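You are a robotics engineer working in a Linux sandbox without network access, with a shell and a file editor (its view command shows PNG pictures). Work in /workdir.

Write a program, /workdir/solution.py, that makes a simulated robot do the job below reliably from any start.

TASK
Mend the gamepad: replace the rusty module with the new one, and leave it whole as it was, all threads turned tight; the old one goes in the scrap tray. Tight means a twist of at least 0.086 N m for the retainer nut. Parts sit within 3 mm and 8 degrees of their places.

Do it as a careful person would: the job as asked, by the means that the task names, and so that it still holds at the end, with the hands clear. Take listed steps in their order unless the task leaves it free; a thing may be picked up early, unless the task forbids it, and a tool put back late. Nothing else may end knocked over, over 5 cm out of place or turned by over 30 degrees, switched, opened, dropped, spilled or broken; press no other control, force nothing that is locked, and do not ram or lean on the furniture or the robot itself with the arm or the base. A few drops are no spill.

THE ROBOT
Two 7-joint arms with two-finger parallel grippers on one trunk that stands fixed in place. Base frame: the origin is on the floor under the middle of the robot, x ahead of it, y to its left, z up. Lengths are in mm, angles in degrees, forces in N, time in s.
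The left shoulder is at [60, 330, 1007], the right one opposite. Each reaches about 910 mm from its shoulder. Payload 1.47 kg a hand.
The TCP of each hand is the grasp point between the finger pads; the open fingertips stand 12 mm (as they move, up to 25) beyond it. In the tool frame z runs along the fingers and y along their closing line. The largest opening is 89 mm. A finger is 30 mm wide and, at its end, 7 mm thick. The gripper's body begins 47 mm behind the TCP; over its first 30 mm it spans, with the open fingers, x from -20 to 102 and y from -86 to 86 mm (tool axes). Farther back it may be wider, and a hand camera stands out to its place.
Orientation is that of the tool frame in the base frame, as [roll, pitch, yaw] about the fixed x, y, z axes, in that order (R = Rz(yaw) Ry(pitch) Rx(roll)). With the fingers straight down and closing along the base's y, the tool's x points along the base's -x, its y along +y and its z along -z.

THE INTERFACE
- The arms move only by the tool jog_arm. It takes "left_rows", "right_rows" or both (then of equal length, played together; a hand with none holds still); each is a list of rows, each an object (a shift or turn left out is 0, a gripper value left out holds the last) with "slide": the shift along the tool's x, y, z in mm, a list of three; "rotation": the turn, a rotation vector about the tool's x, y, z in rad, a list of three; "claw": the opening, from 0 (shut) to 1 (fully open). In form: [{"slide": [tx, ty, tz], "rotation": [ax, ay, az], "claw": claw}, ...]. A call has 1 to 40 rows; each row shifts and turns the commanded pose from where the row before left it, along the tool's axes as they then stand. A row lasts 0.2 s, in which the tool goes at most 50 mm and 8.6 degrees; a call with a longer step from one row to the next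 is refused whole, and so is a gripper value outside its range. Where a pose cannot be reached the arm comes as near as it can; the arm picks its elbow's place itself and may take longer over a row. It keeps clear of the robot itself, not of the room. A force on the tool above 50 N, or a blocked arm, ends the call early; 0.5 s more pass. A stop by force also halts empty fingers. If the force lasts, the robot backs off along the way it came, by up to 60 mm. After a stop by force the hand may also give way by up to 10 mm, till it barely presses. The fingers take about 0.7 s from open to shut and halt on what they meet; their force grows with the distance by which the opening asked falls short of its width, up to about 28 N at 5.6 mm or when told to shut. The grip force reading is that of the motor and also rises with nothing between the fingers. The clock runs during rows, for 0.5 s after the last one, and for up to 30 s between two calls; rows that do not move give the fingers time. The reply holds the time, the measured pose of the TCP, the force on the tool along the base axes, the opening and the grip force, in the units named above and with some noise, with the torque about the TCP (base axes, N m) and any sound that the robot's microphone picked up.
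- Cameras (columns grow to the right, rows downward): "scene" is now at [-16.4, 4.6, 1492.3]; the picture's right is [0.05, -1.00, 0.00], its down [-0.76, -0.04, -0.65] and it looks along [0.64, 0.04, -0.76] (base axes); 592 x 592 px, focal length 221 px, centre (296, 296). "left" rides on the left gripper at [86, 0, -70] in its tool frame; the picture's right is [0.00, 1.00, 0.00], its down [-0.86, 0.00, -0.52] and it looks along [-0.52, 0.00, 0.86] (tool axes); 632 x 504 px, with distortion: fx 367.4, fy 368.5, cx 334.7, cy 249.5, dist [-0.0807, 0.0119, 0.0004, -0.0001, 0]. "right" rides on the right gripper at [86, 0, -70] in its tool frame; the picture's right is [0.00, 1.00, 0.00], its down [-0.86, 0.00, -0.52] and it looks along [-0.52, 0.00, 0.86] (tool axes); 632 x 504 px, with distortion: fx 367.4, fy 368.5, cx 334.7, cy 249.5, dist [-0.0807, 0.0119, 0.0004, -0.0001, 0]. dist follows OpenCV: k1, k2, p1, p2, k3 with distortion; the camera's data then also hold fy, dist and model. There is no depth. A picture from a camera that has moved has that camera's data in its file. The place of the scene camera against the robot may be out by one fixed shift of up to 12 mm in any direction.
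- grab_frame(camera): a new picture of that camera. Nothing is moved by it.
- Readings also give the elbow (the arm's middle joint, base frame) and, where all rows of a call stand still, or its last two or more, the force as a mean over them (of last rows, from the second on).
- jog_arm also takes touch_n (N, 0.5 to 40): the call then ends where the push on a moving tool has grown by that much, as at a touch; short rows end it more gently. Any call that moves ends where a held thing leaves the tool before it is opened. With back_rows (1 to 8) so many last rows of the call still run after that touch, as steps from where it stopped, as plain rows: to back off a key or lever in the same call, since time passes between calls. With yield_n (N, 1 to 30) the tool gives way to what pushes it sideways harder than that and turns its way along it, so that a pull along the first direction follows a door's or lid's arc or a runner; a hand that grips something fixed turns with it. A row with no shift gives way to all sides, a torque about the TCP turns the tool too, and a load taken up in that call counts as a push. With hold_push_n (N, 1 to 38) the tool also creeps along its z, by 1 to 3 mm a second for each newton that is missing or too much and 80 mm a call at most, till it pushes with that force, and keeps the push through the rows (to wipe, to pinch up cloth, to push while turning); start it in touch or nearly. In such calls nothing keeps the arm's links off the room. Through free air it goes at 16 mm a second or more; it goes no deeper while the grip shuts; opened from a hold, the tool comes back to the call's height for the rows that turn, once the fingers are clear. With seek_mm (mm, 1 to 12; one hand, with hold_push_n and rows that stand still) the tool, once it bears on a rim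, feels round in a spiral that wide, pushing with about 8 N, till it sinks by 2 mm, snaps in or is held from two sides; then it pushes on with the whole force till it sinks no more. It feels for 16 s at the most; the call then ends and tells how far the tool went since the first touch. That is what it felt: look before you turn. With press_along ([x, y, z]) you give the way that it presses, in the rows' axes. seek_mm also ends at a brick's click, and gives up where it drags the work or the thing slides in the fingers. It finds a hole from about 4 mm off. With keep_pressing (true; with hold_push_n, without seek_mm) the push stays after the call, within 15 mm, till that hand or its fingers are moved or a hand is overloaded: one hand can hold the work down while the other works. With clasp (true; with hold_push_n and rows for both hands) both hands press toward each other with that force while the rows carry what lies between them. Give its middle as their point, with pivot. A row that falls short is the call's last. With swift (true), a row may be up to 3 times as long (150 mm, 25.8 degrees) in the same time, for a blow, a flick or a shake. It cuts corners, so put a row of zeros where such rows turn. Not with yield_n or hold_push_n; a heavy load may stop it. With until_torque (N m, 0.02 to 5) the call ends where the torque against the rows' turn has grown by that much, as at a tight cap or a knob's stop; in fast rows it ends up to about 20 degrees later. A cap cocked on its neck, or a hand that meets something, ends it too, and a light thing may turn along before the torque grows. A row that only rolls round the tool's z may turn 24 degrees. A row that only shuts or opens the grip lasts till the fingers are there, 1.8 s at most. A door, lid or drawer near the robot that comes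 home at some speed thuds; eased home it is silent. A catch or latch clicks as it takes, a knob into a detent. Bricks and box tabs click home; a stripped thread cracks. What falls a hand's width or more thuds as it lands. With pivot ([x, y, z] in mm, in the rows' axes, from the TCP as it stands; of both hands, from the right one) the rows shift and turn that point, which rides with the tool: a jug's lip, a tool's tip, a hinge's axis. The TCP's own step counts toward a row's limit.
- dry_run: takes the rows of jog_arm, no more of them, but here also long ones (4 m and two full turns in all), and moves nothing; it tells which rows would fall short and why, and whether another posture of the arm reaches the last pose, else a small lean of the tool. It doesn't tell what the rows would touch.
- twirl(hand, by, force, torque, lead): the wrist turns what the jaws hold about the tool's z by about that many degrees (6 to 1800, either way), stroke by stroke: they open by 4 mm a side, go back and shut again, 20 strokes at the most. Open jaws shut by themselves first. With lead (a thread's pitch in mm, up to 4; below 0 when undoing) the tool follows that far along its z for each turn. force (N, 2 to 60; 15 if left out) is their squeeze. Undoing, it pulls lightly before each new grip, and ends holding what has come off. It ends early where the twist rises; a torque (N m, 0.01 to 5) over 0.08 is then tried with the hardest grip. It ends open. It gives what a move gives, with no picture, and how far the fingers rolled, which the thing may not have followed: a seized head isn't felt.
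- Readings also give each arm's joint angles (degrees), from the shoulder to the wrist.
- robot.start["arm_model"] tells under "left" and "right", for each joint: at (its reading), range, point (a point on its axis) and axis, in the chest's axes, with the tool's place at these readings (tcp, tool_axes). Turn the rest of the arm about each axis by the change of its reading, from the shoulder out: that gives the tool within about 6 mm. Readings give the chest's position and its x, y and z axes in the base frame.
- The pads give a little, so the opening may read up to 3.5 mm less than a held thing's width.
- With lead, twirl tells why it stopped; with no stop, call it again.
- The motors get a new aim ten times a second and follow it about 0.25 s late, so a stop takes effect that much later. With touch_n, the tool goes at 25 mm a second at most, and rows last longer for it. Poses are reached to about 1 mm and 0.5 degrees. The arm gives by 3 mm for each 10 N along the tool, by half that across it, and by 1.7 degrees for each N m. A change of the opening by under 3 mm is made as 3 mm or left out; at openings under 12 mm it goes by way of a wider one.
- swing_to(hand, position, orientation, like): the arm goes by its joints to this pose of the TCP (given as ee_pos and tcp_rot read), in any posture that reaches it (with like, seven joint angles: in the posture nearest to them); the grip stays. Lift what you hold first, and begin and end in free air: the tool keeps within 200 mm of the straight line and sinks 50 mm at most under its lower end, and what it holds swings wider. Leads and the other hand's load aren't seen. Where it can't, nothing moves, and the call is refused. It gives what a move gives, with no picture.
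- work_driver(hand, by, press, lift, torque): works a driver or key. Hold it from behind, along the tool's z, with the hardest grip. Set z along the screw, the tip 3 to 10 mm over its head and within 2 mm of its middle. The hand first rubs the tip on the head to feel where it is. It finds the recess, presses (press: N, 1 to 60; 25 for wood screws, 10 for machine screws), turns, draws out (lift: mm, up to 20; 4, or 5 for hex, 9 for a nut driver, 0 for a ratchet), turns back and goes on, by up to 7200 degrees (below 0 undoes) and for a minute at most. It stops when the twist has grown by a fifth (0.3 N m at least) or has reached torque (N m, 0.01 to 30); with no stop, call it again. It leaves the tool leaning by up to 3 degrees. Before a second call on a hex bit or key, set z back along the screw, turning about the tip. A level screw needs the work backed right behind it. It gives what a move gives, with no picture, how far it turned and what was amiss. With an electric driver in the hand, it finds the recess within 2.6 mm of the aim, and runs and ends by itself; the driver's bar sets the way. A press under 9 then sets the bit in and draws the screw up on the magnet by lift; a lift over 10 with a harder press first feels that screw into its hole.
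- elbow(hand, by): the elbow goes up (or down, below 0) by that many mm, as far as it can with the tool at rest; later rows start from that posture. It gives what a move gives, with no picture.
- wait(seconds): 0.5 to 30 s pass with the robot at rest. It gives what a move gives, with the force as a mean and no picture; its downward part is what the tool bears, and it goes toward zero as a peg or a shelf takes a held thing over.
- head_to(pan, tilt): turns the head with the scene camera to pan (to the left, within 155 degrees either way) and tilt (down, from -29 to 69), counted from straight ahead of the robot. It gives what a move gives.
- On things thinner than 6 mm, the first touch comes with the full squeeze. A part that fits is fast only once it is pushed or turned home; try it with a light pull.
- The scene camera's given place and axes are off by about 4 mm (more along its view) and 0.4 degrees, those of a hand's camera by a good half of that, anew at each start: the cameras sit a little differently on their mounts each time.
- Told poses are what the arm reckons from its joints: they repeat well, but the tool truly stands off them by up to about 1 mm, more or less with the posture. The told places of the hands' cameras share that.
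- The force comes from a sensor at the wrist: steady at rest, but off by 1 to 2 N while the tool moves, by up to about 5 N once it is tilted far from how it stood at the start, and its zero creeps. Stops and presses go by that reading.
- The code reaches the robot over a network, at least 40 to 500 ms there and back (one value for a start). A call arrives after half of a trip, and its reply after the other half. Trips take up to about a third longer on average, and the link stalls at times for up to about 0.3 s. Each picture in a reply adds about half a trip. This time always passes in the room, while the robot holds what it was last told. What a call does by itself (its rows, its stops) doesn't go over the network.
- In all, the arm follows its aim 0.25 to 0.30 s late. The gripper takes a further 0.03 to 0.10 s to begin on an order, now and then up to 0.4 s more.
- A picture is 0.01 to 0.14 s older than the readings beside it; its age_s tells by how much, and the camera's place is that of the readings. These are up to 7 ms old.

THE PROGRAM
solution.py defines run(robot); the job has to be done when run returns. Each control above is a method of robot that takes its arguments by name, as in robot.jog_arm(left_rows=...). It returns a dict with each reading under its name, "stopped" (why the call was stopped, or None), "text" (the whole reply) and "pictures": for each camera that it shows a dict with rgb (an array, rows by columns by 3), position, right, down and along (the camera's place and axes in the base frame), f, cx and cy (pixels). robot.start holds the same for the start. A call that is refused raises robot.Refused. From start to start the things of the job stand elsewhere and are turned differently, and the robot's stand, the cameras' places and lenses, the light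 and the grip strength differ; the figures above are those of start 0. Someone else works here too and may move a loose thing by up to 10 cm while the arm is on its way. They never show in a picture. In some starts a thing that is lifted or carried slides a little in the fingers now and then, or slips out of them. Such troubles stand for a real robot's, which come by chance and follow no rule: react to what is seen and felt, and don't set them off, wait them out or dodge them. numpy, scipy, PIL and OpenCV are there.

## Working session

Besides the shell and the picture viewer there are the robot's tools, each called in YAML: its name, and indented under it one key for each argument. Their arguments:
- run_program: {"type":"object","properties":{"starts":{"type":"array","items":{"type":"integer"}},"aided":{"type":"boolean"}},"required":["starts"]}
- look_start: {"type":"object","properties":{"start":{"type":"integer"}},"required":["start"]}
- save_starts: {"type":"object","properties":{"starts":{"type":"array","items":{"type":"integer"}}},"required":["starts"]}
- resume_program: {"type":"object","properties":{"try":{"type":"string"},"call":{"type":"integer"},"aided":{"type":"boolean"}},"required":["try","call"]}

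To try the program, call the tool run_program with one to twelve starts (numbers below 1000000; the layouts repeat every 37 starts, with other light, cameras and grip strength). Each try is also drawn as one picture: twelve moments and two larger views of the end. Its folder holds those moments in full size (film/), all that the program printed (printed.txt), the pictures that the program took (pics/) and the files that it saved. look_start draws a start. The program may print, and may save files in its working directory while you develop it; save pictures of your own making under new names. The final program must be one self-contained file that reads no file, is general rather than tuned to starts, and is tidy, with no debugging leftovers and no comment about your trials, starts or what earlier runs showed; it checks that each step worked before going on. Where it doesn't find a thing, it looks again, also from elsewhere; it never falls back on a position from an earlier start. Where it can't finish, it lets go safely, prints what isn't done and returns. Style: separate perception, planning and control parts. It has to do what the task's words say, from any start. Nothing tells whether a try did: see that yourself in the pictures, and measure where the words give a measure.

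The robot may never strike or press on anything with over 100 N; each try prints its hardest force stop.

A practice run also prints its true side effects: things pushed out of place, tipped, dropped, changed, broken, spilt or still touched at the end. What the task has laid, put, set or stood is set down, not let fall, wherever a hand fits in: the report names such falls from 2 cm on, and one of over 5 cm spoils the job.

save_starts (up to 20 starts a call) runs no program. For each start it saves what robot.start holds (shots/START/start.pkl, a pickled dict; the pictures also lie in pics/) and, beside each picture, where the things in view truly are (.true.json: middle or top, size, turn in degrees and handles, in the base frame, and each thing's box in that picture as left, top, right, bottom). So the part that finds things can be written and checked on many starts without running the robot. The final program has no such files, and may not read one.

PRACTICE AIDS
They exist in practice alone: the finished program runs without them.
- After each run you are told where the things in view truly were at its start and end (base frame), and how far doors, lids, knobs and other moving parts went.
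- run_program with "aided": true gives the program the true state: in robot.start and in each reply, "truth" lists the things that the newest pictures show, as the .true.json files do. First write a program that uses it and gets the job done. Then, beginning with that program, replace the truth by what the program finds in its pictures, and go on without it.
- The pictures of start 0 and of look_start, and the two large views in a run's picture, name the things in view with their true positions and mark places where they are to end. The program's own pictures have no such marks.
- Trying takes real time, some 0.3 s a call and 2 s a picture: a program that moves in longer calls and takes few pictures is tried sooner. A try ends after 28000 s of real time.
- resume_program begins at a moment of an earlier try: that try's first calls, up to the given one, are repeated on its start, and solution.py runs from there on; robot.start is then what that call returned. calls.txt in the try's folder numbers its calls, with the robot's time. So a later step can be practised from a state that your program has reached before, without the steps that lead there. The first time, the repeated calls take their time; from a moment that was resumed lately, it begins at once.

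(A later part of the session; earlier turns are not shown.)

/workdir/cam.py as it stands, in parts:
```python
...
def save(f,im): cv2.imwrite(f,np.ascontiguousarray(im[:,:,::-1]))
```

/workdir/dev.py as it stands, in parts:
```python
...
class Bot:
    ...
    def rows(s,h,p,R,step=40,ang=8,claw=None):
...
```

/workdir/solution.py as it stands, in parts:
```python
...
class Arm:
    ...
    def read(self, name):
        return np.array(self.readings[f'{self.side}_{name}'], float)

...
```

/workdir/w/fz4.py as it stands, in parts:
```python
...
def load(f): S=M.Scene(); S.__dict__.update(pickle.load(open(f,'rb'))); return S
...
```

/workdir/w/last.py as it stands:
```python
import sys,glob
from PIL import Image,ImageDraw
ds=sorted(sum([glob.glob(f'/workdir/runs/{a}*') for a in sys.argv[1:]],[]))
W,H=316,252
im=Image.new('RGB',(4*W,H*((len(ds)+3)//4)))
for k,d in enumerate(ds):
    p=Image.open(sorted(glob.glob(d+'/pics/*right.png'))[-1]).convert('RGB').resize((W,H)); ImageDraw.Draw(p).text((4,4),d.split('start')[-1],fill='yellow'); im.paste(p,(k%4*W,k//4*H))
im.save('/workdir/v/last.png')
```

run_program:
  starts: [159,160,161,162,163,164,165,166,167,168,169,170]

```text
start 159: the program ran to its end; ended at 1085 s after 561 calls; force stops 0; side effects: none; picture: runs/077_start159/film.png
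truly, at the start (base frame, mm): gamepad body middle [599.0, -63.0, 766.0], turned -87.0 degrees; module middle [877.0, -203.0, 750.0], turned 70.0 degrees; top shell middle [599.0, -63.0, 770.0], turned -87.0 degrees; direction cross middle [623.0, -6.0, 791.0], turned -87.0 degrees; thumb cap middle [606.0, -32.0, 795.0], turned -87.0 degrees; thumb cap middle [610.0, -92.0, 795.0], turned -87.0 degrees; scrap tray top [538.0, 158.0, 744.0], turned -56.0 degrees; scrap tray middle [538.0, 158.0, 751.0], turned -56.0 degrees; leaflet middle [727.0, 197.0, 873.0], turned -45.0 degrees
truly, at the end (base frame, mm): gamepad body middle [599.0, -62.0, 766.0], turned -86.0 degrees; module middle [606.0, -32.0, 774.0], turned 94.0 degrees; top shell middle [599.0, -62.0, 770.0], turned -86.0 degrees; direction cross middle [624.0, -5.0, 791.0], turned -88.0 degrees; thumb cap middle [607.0, -32.0, 795.0], turned -84.0 degrees; thumb cap middle [610.0, -91.0, 795.0], turned -86.0 degrees; rusty module middle [539.0, 157.0, 764.0], turned 124.0 degrees; scrap tray top [538.0, 158.0, 744.0], turned -56.0 degrees; leaflet middle [727.0, 197.0, 873.0], turned -45.0 degrees
The gamepad is mended, and the rusty module lies in the scrap tray.

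start 160: the program ran to its end; ended at 1129 s after 579 calls; force stops 0; side effects: none; picture: runs/077_start160/film.png
truly, at the start (base frame, mm): gamepad body middle [654.0, -77.0, 766.0], turned -76.0 degrees; module middle [818.0, -212.0, 750.0], turned 157.0 degrees; top shell middle [654.0, -77.0, 770.0], turned -76.0 degrees; direction cross middle [668.0, -17.0, 791.0], turned -76.0 degrees; thumb cap middle [655.0, -46.0, 795.0], turned -76.0 degrees; thumb cap middle [670.0, -104.0, 795.0], turned -76.0 degrees; scrap tray top [478.0, 108.0, 744.0], turned -70.0 degrees; scrap tray middle [478.0, 108.0, 751.0], turned -70.0 degrees; leaflet middle [727.0, 197.0, 873.0], turned -45.0 degrees
truly, at the end (base frame, mm): gamepad body middle [654.0, -76.0, 766.0], turned -77.0 degrees; top shell middle [654.0, -77.0, 770.0], turned -76.0 degrees; direction cross middle [668.0, -16.0, 791.0], turned -76.0 degrees; thumb cap middle [655.0, -45.0, 795.0], turned -79.0 degrees; thumb cap middle [669.0, -104.0, 795.0], turned -75.0 degrees; rusty module middle [478.0, 108.0, 764.0], turned 20.0 degrees; scrap tray top [478.0, 108.0, 744.0], turned -70.0 degrees; leaflet middle [727.0, 197.0, 873.0], turned -45.0 degrees
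Mishap: no grip suits the shell.
The gamepad is mended, and the rusty module lies in the scrap tray.

start 161: the program ran to its end; ended at 1030 s after 565 calls; force stops 0; side effects: none; picture: runs/077_start161/film.png
truly, at the start (base frame, mm): gamepad body middle [684.0, -199.0, 766.0], turned -64.0 degrees; module middle [793.0, -87.0, 750.0], turned -32.0 degrees; top shell middle [684.0, -199.0, 770.0], turned -64.0 degrees; direction cross middle [685.0, -138.0, 791.0], turned -64.0 degrees; thumb cap middle [679.0, -168.0, 795.0], turned -64.0 degrees; thumb cap middle [705.0, -223.0, 795.0], turned -64.0 degrees; scrap tray top [558.0, 63.0, 744.0], turned 37.0 degrees; scrap tray middle [558.0, 63.0, 751.0], turned 37.0 degrees; leaflet middle [727.0, 197.0, 873.0], turned -45.0 degrees
truly, at the end (base frame, mm): gamepad body middle [685.0, -200.0, 766.0], turned -64.0 degrees; module middle [680.0, -169.0, 774.0], turned 115.0 degrees; top shell middle [685.0, -200.0, 770.0], turned -64.0 degrees; direction cross middle [686.0, -138.0, 791.0], turned -63.0 degrees; thumb cap middle [680.0, -169.0, 795.0], turned -64.0 degrees; thumb cap middle [706.0, -223.0, 795.0], turned -65.0 degrees; rusty module middle [559.0, 62.0, 764.0], turned 127.0 degrees; scrap tray top [558.0, 64.0, 744.0], turned 37.0 degrees; leaflet middle [727.0, 197.0, 873.0], turned -45.0 degrees
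The gamepad is mended, and the rusty module lies in the scrap tray.

start 162: the program ran to its end; ended at 1115 s after 588 calls; force stops 0; side effects: none; picture: runs/077_start162/film.png
truly, at the start (base frame, mm): gamepad body middle [653.0, -159.0, 766.0], turned -43.0 degrees; module middle [444.0, -82.0, 750.0], turned -29.0 degrees; top shell middle [653.0, -159.0, 770.0], turned -43.0 degrees; direction cross middle [632.0, -101.0, 791.0], turned -43.0 degrees; thumb cap middle [637.0, -132.0, 795.0], turned -43.0 degrees; thumb cap middle [681.0, -173.0, 795.0], turned -43.0 degrees; scrap tray top [488.0, 71.0, 744.0], turned 56.0 degrees; scrap tray middle [488.0, 71.0, 751.0], turned 56.0 degrees; leaflet middle [692.0, 162.0, 873.0], turned -45.0 degrees
truly, at the end (base frame, mm): gamepad body middle [654.0, -159.0, 766.0], turned -43.0 degrees; module middle [638.0, -132.0, 774.0], turned 137.0 degrees; top shell middle [654.0, -159.0, 770.0], turned -43.0 degrees; direction cross middle [632.0, -101.0, 791.0], turned -45.0 degrees; thumb cap middle [638.0, -132.0, 795.0], turned -33.0 degrees; thumb cap middle [682.0, -173.0, 795.0], turned -53.0 degrees; rusty module middle [488.0, 71.0, 764.0], turned 146.0 degrees; scrap tray top [488.0, 71.0, 744.0], turned 56.0 degrees; leaflet middle [692.0, 162.0, 873.0], turned -45.0 degrees
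Mishap: the shell is not where it was.
The gamepad is mended, and the rusty module lies in the scrap tray.

start 163: the program ran to its end; ended at 1047 s after 523 calls; force stops 0; side effects: none; picture: runs/077_start163/film.png
truly, at the start (base frame, mm): gamepad body middle [513.0, 38.0, 766.0], turned -35.0 degrees; module middle [729.0, -188.0, 750.0], turned -130.0 degrees; top shell middle [513.0, 38.0, 770.0], turned -35.0 degrees; direction cross middle [484.0, 93.0, 791.0], turned -35.0 degrees; thumb cap middle [494.0, 63.0, 795.0], turned -35.0 degrees; thumb cap middle [543.0, 29.0, 795.0], turned -35.0 degrees; scrap tray top [612.0, -126.0, 744.0], turned -32.0 degrees; leaflet middle [692.0, 162.0, 873.0], turned -45.0 degrees; scrap tray middle [612.0, -126.0, 751.0], turned -32.0 degrees
truly, at the end (base frame, mm): gamepad body middle [514.0, 39.0, 766.0], turned -35.0 degrees; top shell middle [514.0, 39.0, 770.0], turned -35.0 degrees; direction cross middle [484.0, 93.0, 791.0], turned -36.0 degrees; thumb cap middle [494.0, 63.0, 795.0], turned -35.0 degrees; thumb cap middle [543.0, 29.0, 795.0], turned -34.0 degrees; rusty module middle [612.0, -126.0, 764.0], turned -122.0 degrees; scrap tray top [612.0, -126.0, 744.0], turned -32.0 degrees; leaflet middle [692.0, 162.0, 873.0], turned -45.0 degrees
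The gamepad is mended, and the rusty module lies in the scrap tray.

start 164: the program ran to its end; ended at 1196 s after 589 calls; force stops 0; side effects: none; picture: runs/077_start164/film.png
truly, at the start (base frame, mm): gamepad body middle [541.0, -127.0, 766.0], turned -59.0 degrees; module middle [734.0, -53.0, 750.0], turned 81.0 degrees; top shell middle [541.0, -127.0, 770.0], turned -59.0 degrees; direction cross middle [537.0, -66.0, 791.0], turned -59.0 degrees; thumb cap middle [533.0, -97.0, 795.0], turned -59.0 degrees; thumb cap middle [565.0, -148.0, 795.0], turned -59.0 degrees; scrap tray top [379.0, -163.0, 744.0], turned 9.0 degrees; leaflet middle [425.0, 104.0, 873.0], turned 0.0 degrees; scrap tray middle [379.0, -163.0, 751.0], turned 9.0 degrees; pulley sheave middle [490.0, 285.0, 749.0], turned 180.0 degrees; pulley sheave middle [395.0, 285.0, 749.0], turned 180.0 degrees; flanged bearing middle [433.0, 370.0, 748.0], turned 180.0 degrees; flanged bearing middle [495.0, 370.0, 748.0], turned 180.0 degrees; pulley wall plate middle [670.0, 305.0, 776.0], turned 180.0 degrees
truly, at the end (base frame, mm): gamepad body middle [542.0, -127.0, 766.0], turned -58.0 degrees; module middle [534.0, -97.0, 774.0], turned 122.0 degrees; top shell middle [542.0, -127.0, 770.0], turned -59.0 degrees; direction cross middle [537.0, -65.0, 791.0], turned -60.0 degrees; thumb cap middle [534.0, -97.0, 795.0], turned -58.0 degrees; thumb cap middle [565.0, -148.0, 795.0], turned -58.0 degrees; rusty module middle [379.0, -163.0, 764.0], turned 100.0 degrees; scrap tray top [379.0, -163.0, 744.0], turned 9.0 degrees; knurled nut middle [490.0, 445.0, 747.0], turned -180.0 degrees; cover plate middle [670.0, 440.0, 754.0], turned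 180.0 degrees; flanged bearing middle [495.0, 370.0, 748.0], turned 180.0 degrees; cover rest middle [670.0, 440.0, 746.0], turned 180.0 degrees; knurled nut middle [420.0, 445.0, 747.0], turned -180.0 degrees; flanged bearing middle [433.0, 370.0, 748.0], turned 180.0 degrees; pulley sheave middle [490.0, 285.0, 749.0], turned 180.0 degrees; pulley wall plate middle [670.0, 305.0, 776.0], turned 180.0 degrees
Mishap: no grip suits the shell.
The gamepad is mended, and the rusty module lies in the scrap tray.

start 165: the program ran to its end; ended at 1186 s after 548 calls; force stops 0; side effects: none; picture: runs/077_start165/film.png
truly, at the start (base frame, mm): gamepad body middle [625.0, 5.0, 766.0], turned -16.0 degrees; module middle [744.0, -140.0, 750.0], turned 174.0 degrees; top shell middle [625.0, 5.0, 770.0], turned -16.0 degrees; direction cross middle [581.0, 47.0, 791.0], turned -16.0 degrees; thumb cap middle [599.0, 22.0, 795.0], turned -16.0 degrees; thumb cap middle [657.0, 5.0, 795.0], turned -16.0 degrees; scrap tray top [523.0, 172.0, 744.0], turned -37.0 degrees; scrap tray middle [523.0, 172.0, 751.0], turned -37.0 degrees; leaflet middle [727.0, 197.0, 873.0], turned -45.0 degrees
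truly, at the end (base frame, mm): gamepad body middle [625.0, 6.0, 766.0], turned -16.0 degrees; module middle [599.0, 23.0, 774.0], turned 164.0 degrees; top shell middle [625.0, 6.0, 770.0], turned -16.0 degrees; direction cross middle [580.0, 48.0, 791.0], turned -17.0 degrees; thumb cap middle [599.0, 23.0, 795.0], turned 7.0 degrees; thumb cap middle [656.0, 6.0, 795.0], turned 0.0 degrees; rusty module middle [523.0, 172.0, 764.0], turned 53.0 degrees; scrap tray top [524.0, 172.0, 744.0], turned -37.0 degrees; leaflet middle [727.0, 197.0, 873.0], turned -45.0 degrees
Mishap: the fingers missed the nut.
The gamepad is mended, and the rusty module lies in the scrap tray.

start 166: the program ran to its end; ended at 1218 s after 598 calls; force stops 0; side effects: none; picture: runs/077_start166/film.png
truly, at the start (base frame, mm): gamepad body middle [618.0, -82.0, 766.0], turned -46.0 degrees; module middle [812.0, -82.0, 750.0], turned -16.0 degrees; top shell middle [618.0, -82.0, 770.0], turned -46.0 degrees; direction cross middle [600.0, -23.0, 791.0], turned -46.0 degrees; thumb cap middle [604.0, -55.0, 795.0], turned -46.0 degrees; thumb cap middle [645.0, -98.0, 795.0], turned -46.0 degrees; scrap tray top [514.0, 145.0, 744.0], turned -58.0 degrees; scrap tray middle [514.0, 145.0, 751.0], turned -58.0 degrees; leaflet middle [727.0, 197.0, 873.0], turned -45.0 degrees
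truly, at the end (base frame, mm): gamepad body middle [618.0, -81.0, 766.0], turned -46.0 degrees; top shell middle [618.0, -81.0, 770.0], turned -46.0 degrees; direction cross middle [599.0, -22.0, 791.0], turned -46.0 degrees; thumb cap middle [603.0, -54.0, 795.0], turned -48.0 degrees; thumb cap middle [645.0, -97.0, 795.0], turned -43.0 degrees; rusty module middle [514.0, 146.0, 764.0], turned 33.0 degrees; scrap tray top [514.0, 146.0, 744.0], turned -58.0 degrees; leaflet middle [727.0, 197.0, 873.0], turned -45.0 degrees
Mishap: no clear way was found.
The gamepad is mended, and the rusty module lies in the scrap tray.

start 167: the program ran to its end; ended at 1083 s after 573 calls; force stops 0; side effects: none; picture: runs/077_start167/film.png
truly, at the start (base frame, mm): gamepad body middle [578.0, 20.0, 766.0], turned -41.0 degrees; module middle [670.0, 76.0, 750.0], turned -43.0 degrees; top shell middle [578.0, 20.0, 770.0], turned -41.0 degrees; direction cross middle [555.0, 77.0, 791.0], turned -41.0 degrees; thumb cap middle [562.0, 46.0, 795.0], turned -41.0 degrees; thumb cap middle [607.0, 7.0, 795.0], turned -41.0 degrees; scrap tray top [588.0, 174.0, 744.0], turned -42.0 degrees; scrap tray middle [588.0, 174.0, 751.0], turned -42.0 degrees; leaflet middle [763.0, 233.0, 873.0], turned -45.0 degrees
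truly, at the end (base frame, mm): gamepad body middle [579.0, 20.0, 766.0], turned -41.0 degrees; module middle [562.0, 46.0, 774.0], turned 138.0 degrees; top shell middle [579.0, 20.0, 770.0], turned -41.0 degrees; direction cross middle [556.0, 77.0, 791.0], turned -42.0 degrees; thumb cap middle [562.0, 46.0, 795.0], turned -42.0 degrees; thumb cap middle [607.0, 7.0, 795.0], turned -40.0 degrees; rusty module middle [588.0, 175.0, 764.0], turned 49.0 degrees; scrap tray top [589.0, 175.0, 744.0], turned -42.0 degrees; leaflet middle [763.0, 233.0, 873.0], turned -45.0 degrees
The gamepad is mended, and the rusty module lies in the scrap tray.

start 168: the program ran to its end; ended at 1001 s after 557 calls; force stops 0; side effects: none; picture: runs/077_start168/film.png
truly, at the start (base frame, mm): gamepad body middle [700.0, -124.0, 766.0], turned 4.0 degrees; module middle [716.0, 49.0, 750.0], turned -110.0 degrees; top shell middle [700.0, -124.0, 770.0], turned 4.0 degrees; direction cross middle [643.0, -100.0, 791.0], turned 4.0 degrees; thumb cap middle [669.0, -117.0, 795.0], turned 4.0 degrees; thumb cap middle [729.0, -113.0, 795.0], turned 4.0 degrees; scrap tray top [489.0, 88.0, 744.0], turned 69.0 degrees; scrap tray middle [489.0, 88.0, 751.0], turned 69.0 degrees; leaflet middle [763.0, 233.0, 873.0], turned -45.0 degrees
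truly, at the end (base frame, mm): gamepad body middle [700.0, -124.0, 766.0], turned 4.0 degrees; module middle [669.0, -117.0, 774.0], turned -176.0 degrees; top shell middle [700.0, -124.0, 770.0], turned 4.0 degrees; direction cross middle [643.0, -100.0, 791.0], turned 4.0 degrees; thumb cap middle [669.0, -117.0, 795.0], turned 3.0 degrees; rusty module middle [489.0, 89.0, 764.0], turned 159.0 degrees; scrap tray top [489.0, 89.0, 744.0], turned 69.0 degrees; leaflet middle [763.0, 233.0, 873.0], turned -45.0 degrees
The gamepad is mended, and the rusty module lies in the scrap tray.

start 169: the program ran to its end; ended at 1071 s after 544 calls; force stops 0; side effects: none; picture: runs/077_start169/film.png
truly, at the start (base frame, mm): gamepad body middle [668.0, 15.0, 766.0], turned -89.0 degrees; module middle [849.0, -215.0, 750.0], turned -138.0 degrees; top shell middle [668.0, 15.0, 770.0], turned -89.0 degrees; direction cross middle [696.0, 70.0, 791.0], turned -89.0 degrees; thumb cap middle [677.0, 45.0, 795.0], turned -89.0 degrees; thumb cap middle [678.0, -15.0, 795.0], turned -89.0 degrees; scrap tray top [609.0, 216.0, 744.0], turned -50.0 degrees; scrap tray middle [609.0, 216.0, 751.0], turned -50.0 degrees; leaflet middle [833.0, 233.0, 873.0], turned -45.0 degrees
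truly, at the end (base frame, mm): gamepad body middle [669.0, 15.0, 766.0], turned -89.0 degrees; module middle [678.0, 45.0, 774.0], turned 91.0 degrees; top shell middle [669.0, 15.0, 770.0], turned -89.0 degrees; direction cross middle [696.0, 70.0, 791.0], turned -90.0 degrees; thumb cap middle [678.0, 45.0, 795.0], turned -90.0 degrees; thumb cap middle [678.0, -15.0, 795.0], turned -88.0 degrees; rusty module middle [610.0, 216.0, 764.0], turned 39.0 degrees; scrap tray top [610.0, 216.0, 744.0], turned -50.0 degrees; scrap tray middle [610.0, 216.0, 751.0], turned -50.0 degrees
The gamepad is mended, and the rusty module lies in the scrap tray.

start 170: the program ran to its end; ended at 1079 s after 579 calls; force stops 0; side effects: none; picture: runs/077_start170/film.png
truly, at the start (base frame, mm): gamepad body middle [694.0, -86.0, 766.0], turned -51.0 degrees; module middle [618.0, 78.0, 750.0], turned 120.0 degrees; top shell middle [694.0, -86.0, 770.0], turned -51.0 degrees; direction cross middle [680.0, -25.0, 791.0], turned -51.0 degrees; thumb cap middle [682.0, -57.0, 795.0], turned -51.0 degrees; thumb cap middle [720.0, -103.0, 795.0], turned -51.0 degrees; scrap tray top [496.0, 54.0, 744.0], turned -163.0 degrees; scrap tray middle [496.0, 54.0, 751.0], turned -163.0 degrees; leaflet middle [727.0, 197.0, 873.0], turned -45.0 degrees
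truly, at the end (base frame, mm): gamepad body middle [693.0, -85.0, 766.0], turned -51.0 degrees; module middle [681.0, -56.0, 774.0], turned 129.0 degrees; top shell middle [693.0, -85.0, 770.0], turned -51.0 degrees; direction cross middle [680.0, -25.0, 791.0], turned -50.0 degrees; thumb cap middle [681.0, -56.0, 795.0], turned -56.0 degrees; thumb cap middle [719.0, -103.0, 795.0], turned -49.0 degrees; rusty module middle [496.0, 54.0, 764.0], turned 108.0 degrees; scrap tray top [496.0, 54.0, 744.0], turned -163.0 degrees; leaflet middle [727.0, 197.0, 873.0], turned -45.0 degrees
Mishap: the load slipped out of the fingers.
The gamepad is mended, and the rusty module lies in the scrap tray.
```

```bash
cd /workdir && cp solution.py w/final_077.py && python3 w/last.py 077; md5sum solution.py; grep -nE "open\(|pickle|truth|LOG|import " solution.py; grep -n "#" solution.py | grep -iE "start |trial|run |tried|earlier" ; python3 - <<'EOF'
import ast,re
s=open('/workdir/solution.py').read(); t=ast.parse(s)
names=[n.name for n in ast.walk(t) if isinstance(n,(ast.FunctionDef,ast.ClassDef))]+[x.id for n in t.body if isinstance(n,ast.Assign) for y in n.targets for x in ast.walk(y) if isinstance(x,ast.Name)]
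print('unused:',[n for n in set(names) if len(re.findall(r'\b'+n+r'\b',s))<2], len(s.splitlines()))
EOF
```

```text
5455a2b56385c35be1bd64297a888f2d  solution.py
7:from collections import namedtuple
8:from copy import copy
9:from functools import cached_property, lru_cache, partial
10:from itertools import chain, islice, product
12:import cv2
13:import numpy as np
14:from scipy import ndimage
15:from scipy.optimize import differential_evolution, least_squares
16:from scipy.spatial.transform import Rotation
unused: ['run', '__len__'] 2174
```

View /workdir/v/last.png

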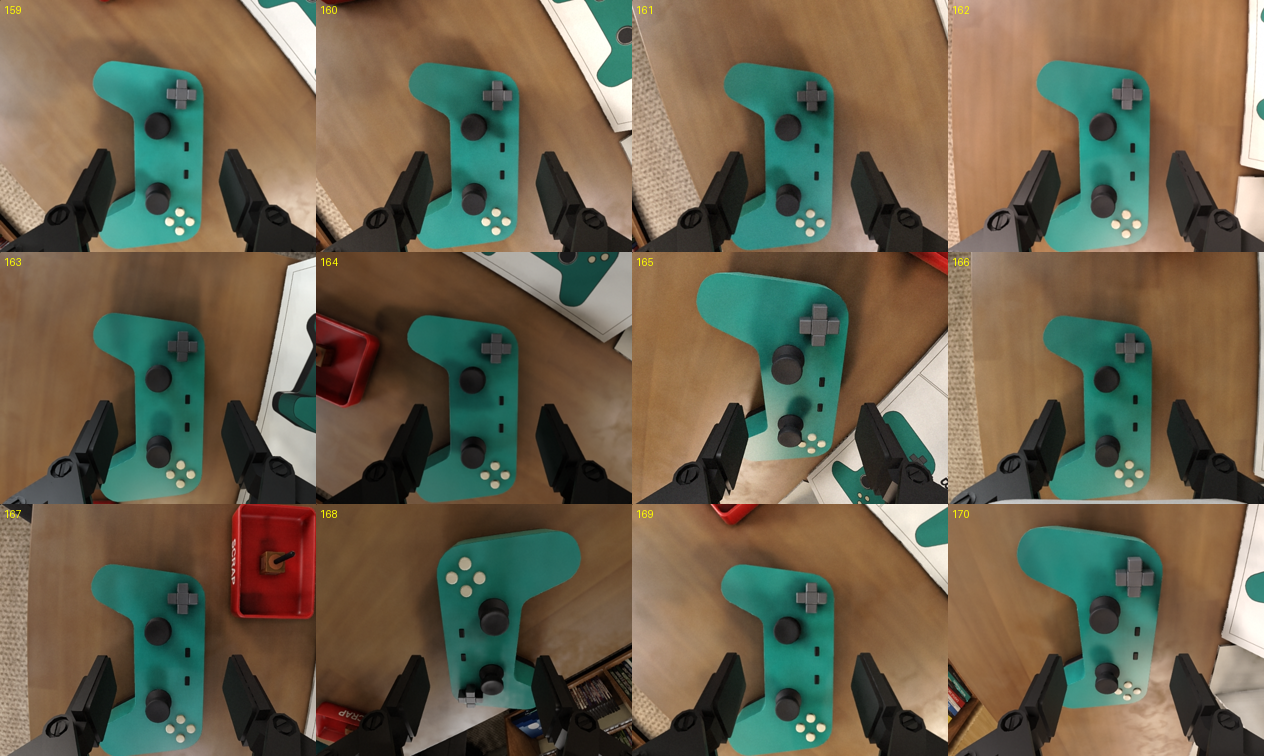

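```bash
cd /workdir && python3 - <<'EOF'
import glob,json,numpy as np
from PIL import Image,ImageDraw
W,H=237,189; rows=[]
for s in (160,162,164,165,166,170):
    d=f'/workdir/runs/077_start{s}'; fs=sorted(glob.glob(d+'/pics/*right.json'))[1:]
    calls=[int(l.split()[0]) for l in open(d+'/calls.txt') if 'grab_frame' in l]
    z=[json.load(open(f))['position'][2] for f in fs]
    hi=[k for k in range(10,len(z)) if z[k]>985]; firsts=[k for k in hi if k-3 not in hi and k-2 not in hi and k-1 not in hi]
    print(s,[(k,calls[k]) for k in firsts])
    if s==166: print([(k,calls[k],[round(x) for x in json.load(open(fs[k]))['position']]) for k in range(9,42)])
    else: k=firsts[-1]; rows.append((s,[fs[j][:-4]+'png' for j in (k-3,k-2,k,k+3,k+4)]))
im=Image.new('RGB',(5*W,len(rows)*H))
for r,(s,f) in enumerate(rows):
    for c,p in enumerate(f):
        a=Image.open(p).convert('RGB').resize((W,H)); ImageDraw.Draw(a).text((3,3),str(s),fill='yellow'); im.paste(a,(c*W,r*H))
im.save('/workdir/v/seq.png')
EOF
```

```text
160 [(11, 40), (48, 431)]
162 [(11, 39), (54, 443)]
164 [(11, 39), (54, 444)]
165 [(11, 39), (45, 308)]
166 [(11, 39)]
[(9, 28, [601, -38, 938]), (10, 37, [690, -36, 920]), (11, 39, [725, -35, 1034]), (12, 41, [815, -81, 966]), (13, 44, [805, -158, 952]), (14, 47, [705, -202, 1002]), (15, 50, [543, -7, 948]), (16, 52, [689, -38, 920]), (17, 54, [726, -35, 1034]), (18, 56, [814, -80, 966]), (19, 58, [804, -158, 952]), (20, 61, [706, -201, 1003]), (21, 63, [854, -93, 924]), (22, 74, [411, 50, 948]), (23, 76, [480, 91, 1038]), (24, 78, [552, 58, 948]), (25, 80, [566, -19, 948]), (26, 82, [511, -77, 1038]), (27, 84, [512, -110, 829]), (28, 95, [402, 63, 948]), (29, 98, [468, 106, 1038]), (30, 101, [542, 76, 948]), (31, 104, [560, -2, 947]), (32, 107, [505, -60, 1038]),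 (33, 109, [400, 64, 949]), (34, 111, [468, 106, 1039]), (35, 113, [542, 77, 948]), (36, 115, [560, -1, 948]), (37, 117, [506, -59, 1038]), (38, 130, [679, 20, 938]), (39, 140, [680, 20, 938]), (40, 154, [652, -172, 938]), (41, 165, [708, 36, 934])]
170 [(11, 41), (49, 319)]
```

View /workdir/v/seq.png

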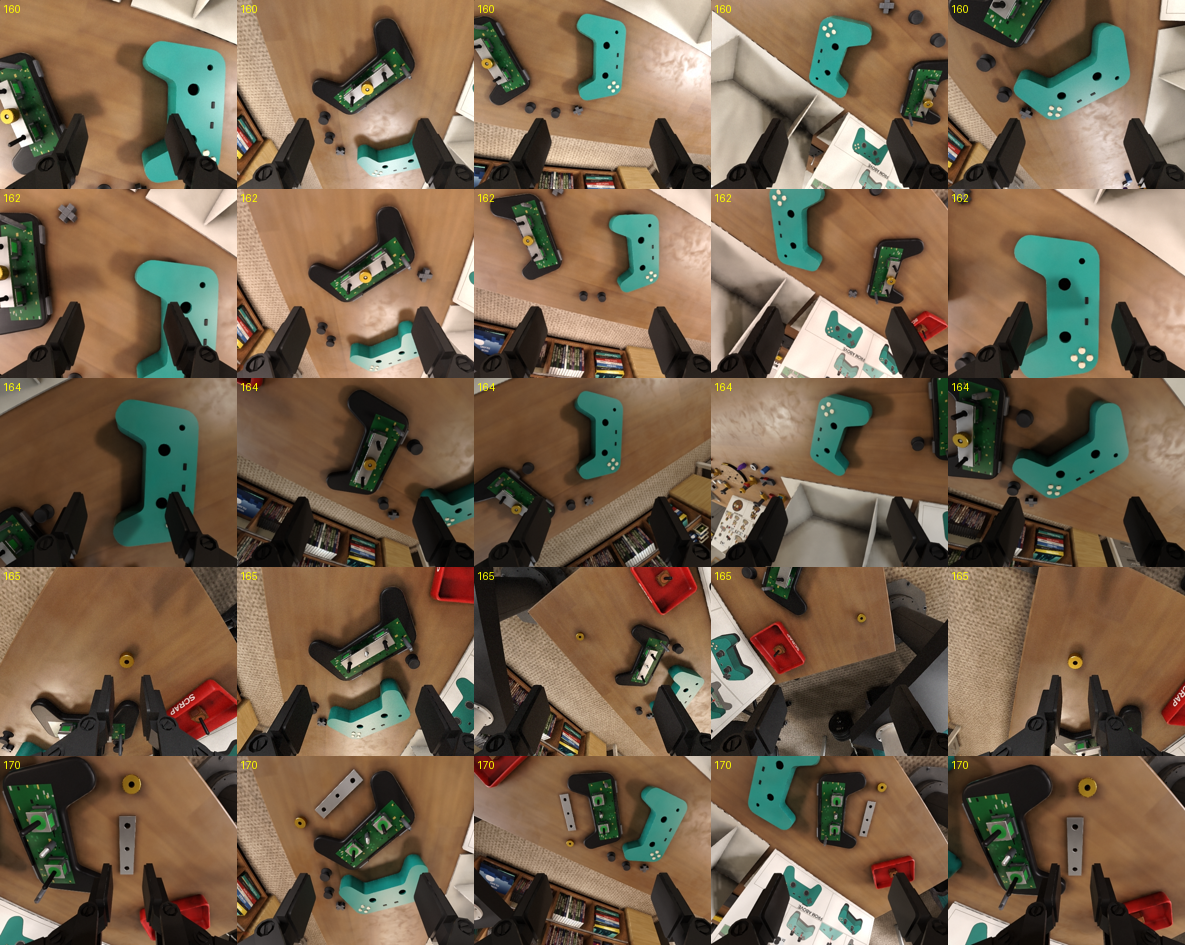

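```bash
cd /workdir && md5sum solution.py w/final_077.py && wc -l solution.py src/* && grep -n "def travel" -A60 src/e_move.py | head -120
```

```text
5455a2b56385c35be1bd64297a888f2d  solution.py
5455a2b56385c35be1bd64297a888f2d  w/final_077.py
  2174 solution.py
    86 src/a_head.py
   262 src/b_shapes.py
   544 src/c_see.py
   446 src/d_plan.py
   442 src/e_move.py
   392 src/f_job.py
  4346 total
269:    def travel(self, arm, goal, opening=None):
270-        """Move a hand over everything that is in the way, with room for its load to slide down in the fingers.
271-
272-        The fingers take up their new opening on the way or, if there is no room for that, at the goal."""
273-        other = self.holder if arm is self.worker else self.worker
274-        load = self.load if arm is self.worker else None
275-        cargo = carry(load.pose, self.scene.shape(load.name).points[::5]) if load else np.empty((0, 3))
276-
277-        def cloud(width, sag, pose):
278-            limb = arm_points(pose, arm.width if width is None else width, arm.shoulder)
279-            return np.vstack([limb, carry(pose, cargo) - sag * UP])
280-
281-        for (margin, sag), width in product(((18, 14), (10, 6), (4, 0)), dict.fromkeys((opening, None))):
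282-            space = Space(self.scene, [load.name] if load else [], other.points, margin, 10 if load else 50)
283-            stations = space.route(arm.pose, goal, arm.shoulder, lambda way: arm.path(way[1:], 15.0, way[0]),
284-                                   partial(cloud, width, sag))
285-            if stations:
286-                arm.go(*stations, opening=width, stride=25.0 if load and load.name == 'pad' else 45.0)
287-                arm.raise_elbow(40 if arm is self.worker else 130)
288-                if width != opening:
289-                    arm.grip(opening)
290-                return self.follow_load()
291-        raise Trouble('no clear way was found')
292-
293-    def hover(self, name, grip, aside=(0, 0, 0)):
294-        pose = self.scene.pose(name)
295-        self.visit(moved(pose @ grip.pose, HOVER * UP + pose[:3, :3] @ aside), grip.opening)
296-
297-    def reach_for(self, name, choose, aside=(0, 0, 0)):
298-        """Hover over a thing until it is seen right below; gives the grip that was chosen."""
299-        for _ in range(4):
300-            grip, before = choose(), self.scene.pose(name)
301-            self.hover(name, grip, aside)
302-            stayed = self.locate('pad' if name in self.scene.fitted else name)
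303-            miss, turn = apart(before @ grip.pose, self.scene.pose(name) @ grip.pose)
304-            if stayed and miss < 10 and turn < 10:
305-                return grip
306-        raise Trouble(f'the {name} does not stay put')
307-
308-    def take(self, name, grip):
309-        worker, goal = self.worker, self.scene.pose(name) @ grip.pose
310-        self.blocked = worker.lower(goal, slow=0.0) and worker.height > goal[2, 3] + 2.5
311-        if self.blocked:
312-            raise Trouble(f'the hand met something on its way to the {name}')
313-        worker.settle(goal, 0.8)
314-        soft = kind(name) == 'cap' and name in self.scene.loose
315-        worker.grip(min(grip.width, grip_for(name).width) - 4.5 if soft else 0)
316-        if abs(worker.width - grip.width) > grip.play + 5 * soft:
317-            if name in self.scene.fitted:
318-                self.loosened(name)
319-            raise Trouble(f'the fingers missed the {name}')
320-        offset = carry(inverse(worker.pose), goal[:3, 3]) * (1, 0, 1)
321-        self.load = Load(name, moved(inverse(grip.pose), offset), grip)
322-
323-    def loosened(self, seat):
324-        self.subject = self.scene.loosen(seat)
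325-        self.load = self.load and self.load._replace(name=self.subject)
326-
327-    def pick(self, name, grips=None):
328-        self.subject, grips = name, grips or partial(standing_grips, name)
329-        self.take(name, self.reach_for(name, lambda: self.planner.choose(name, grips(), self.worker.pose)))
```

```bash
cd /workdir && grep -n "def choose" -A60 src/*.py | head -130; ls; ls tries | tail -20
```

```text
src/d_plan.py:316:    def choose(self, name, grips, hand):
src/d_plan.py-317-        """The grip that suits with most room, least lean and least roll from where the hand is."""
src/d_plan.py-318-        pose, shoulder = self.scene.pose(name), self.shoulders['right']
src/d_plan.py-319-
src/d_plan.py-320-        def cost(option):
src/d_plan.py-321-            grip, space = option
src/d_plan.py-322-            roll = abs(wrist_roll(pose @ grip.pose, shoulder) - wrist_roll(hand, shoulder))
src/d_plan.py-323-            return grip.cost - tilt_of(pose @ grip.pose) + 0.1 * roll - 8 * space.margin
src/d_plan.py-324-
src/d_plan.py-325-        spaces = [*self.spaces(name), Space(self.scene, [name], margin=2)]
src/d_plan.py-326-        for grip, space in sorted(product(grips, spaces), key=cost):
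src/d_plan.py-327-            if self.suits(pose @ grip.pose, grip.opening, space, spare=-6 if space is spaces[-1] else 3 + space.margin):
src/d_plan.py-328-                return grip
src/d_plan.py-329-        raise Trouble(f'no grip suits the {name}')
src/d_plan.py-330-
src/d_plan.py-331-    def rescue_grips(self, name):
src/d_plan.py-332-        if name == 'shell':
src/d_plan.py-333-            return standing_grips(name)
src/d_plan.py-334-        return any_grips(name, self.scene.pose(name), Space(self.scene, [name], margin=2, floor=0.6).rise)
src/d_plan.py-335-
src/d_plan.py-336-    def drag(self, name):
src/d_plan.py-337-        """For a part that no grip suits: a pose of the shut hand on top of it, and a shift into the open."""
src/d_plan.py-338-        scene, shoulder = self.scene, self.shoulders['right']
src/d_plan.py-339-        points, space = carry(scene.pose(name), scene.shape(name).points), Space(scene, [name], margin=2)
src/d_plan.py-340-        upper = points[points[:, 2] > points[:, 2].max() - 0.3 * np.ptp(points[:, 2])]
src/d_plan.py-341-        top = np.r_[upper.mean(0)[:2], upper[:, 2].max()]
src/d_plan.py-342-        free = scene.bare & (Space(scene, [name], margin=0).heights < points[:, 2].min() + 3)
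src/d_plan.py-343-        room = CELL * (ndimage.distance_transform_edt(free) - ndimage.distance_transform_edt(~free))
src/d_plan.py-344-
src/d_plan.py-345-        def cost(shift):
src/d_plan.py-346-            gaps = np.minimum(room[cells(points + np.linspace(0, shift, 9)[:, None])].min(1), 35)
src/d_plan.py-347-            freed = any(self.suits(moved(scene.pose(name), shift) @ grip.pose, grip.opening, space, spare=5)
src/d_plan.py-348-                        for grip in standing_grips(name))
src/d_plan.py-349-            return (10 * max(0.0, min(gaps[0], 12) - gaps.min()) - gaps[-1] + 0.1 * length(shift) - 60 * freed
src/d_plan.py-350-                    + 1.5 * max(0.0, length((top + shift - shoulder)[:2]) - 690))
src/d_plan.py-351-
src/d_plan.py-352-        shifts = sorted((far * heading(turn) for far in (25, 45, 70, 100) for turn in range(0, 360, 20)), key=cost)
src/d_plan.py-353-        poses = [leaning(top, bearing(shoulder - top) + aside, tilt, roll) for tilt in (0, 25, 45, 60)
src/d_plan.py-354-                 for aside in (0, 40, -40)[:1 + tilt] for roll in (180, 150, 210, 120, 240, 90, 270)]
src/d_plan.py-355-        for shift, pose in product(shifts[:12], poses):
src/d_plan.py-356-            if all(self.suits(moved(pose, share * shift), 0, space, spare=-6) for share in (0, 0.25, 0.5, 1)):
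src/d_plan.py-357-                return pose, shift
src/d_plan.py-358-        raise Trouble(f'the {name} cannot be got at')
src/d_plan.py-359-
src/d_plan.py-360-    def is_ready(self, name):
src/d_plan.py-361-        """Whether a part stands on the bench, in nothing's way and where a usual grip suits."""
src/d_plan.py-362-        scene, space, under = self.scene, Space(self.scene, [name], margin=5), np.zeros(CELLS)
src/d_plan.py-363-        points = carry(scene.pose(name), scene.shape(name).points)
src/d_plan.py-364-        under[cells(points)] = points[:, 2].max() + 10
src/d_plan.py-365-        under = grown(under, 4)
src/d_plan.py-366-        return (scene.stands(name)
src/d_plan.py-367-                and all((cloud[:, 2] > under[cells(cloud)]).all() for owner, cloud in self.claims.items() if owner != name)
src/d_plan.py-368-                and any(self.suits(scene.pose(name) @ grip.pose, grip.opening, space) for grip in standing_grips(name)))
src/d_plan.py-369-
src/d_plan.py-370-    def drop_point(self, grip):
src/d_plan.py-371-        """A pose for the old module on the floor of the tray, leaning no more than the reach asks for."""
src/d_plan.py-372-        tray, shoulder = self.scene.pose('tray'), self.shoulders['right']
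src/d_plan.py-373-        space = Space(self.scene, ['tray', 'old module'])
src/d_plan.py-374-        for tilt in (0, 8, -8, 16, -16, 24):
src/d_plan.py-375-            for x, turn in ((x, turn) for x in (0, -14, 14) for turn in (90, 270, 0, 180)):
src/d_plan.py-376-                lean = Rotation.from_rotvec(np.radians(tilt) * heading(bearing(shoulder - tray[:3, 3]) + 90))
__pycache__
build.py
cam.py
cx.sh
dev.py
kin.py
lay.py
lg.sh
mk.py
mont.py
pics
runs
shots
sl.py
sm.py
solution.py
src
src_bak_040
src_bak_045
src_bak_047
src_bak_051
src_bak_055
src_bak_062
src_bak_065
src_bak_070
src_bak_072
src_bak_074
src_bak_077
start0
t
v
wls: cannot access 'tries': No such file or directory
```

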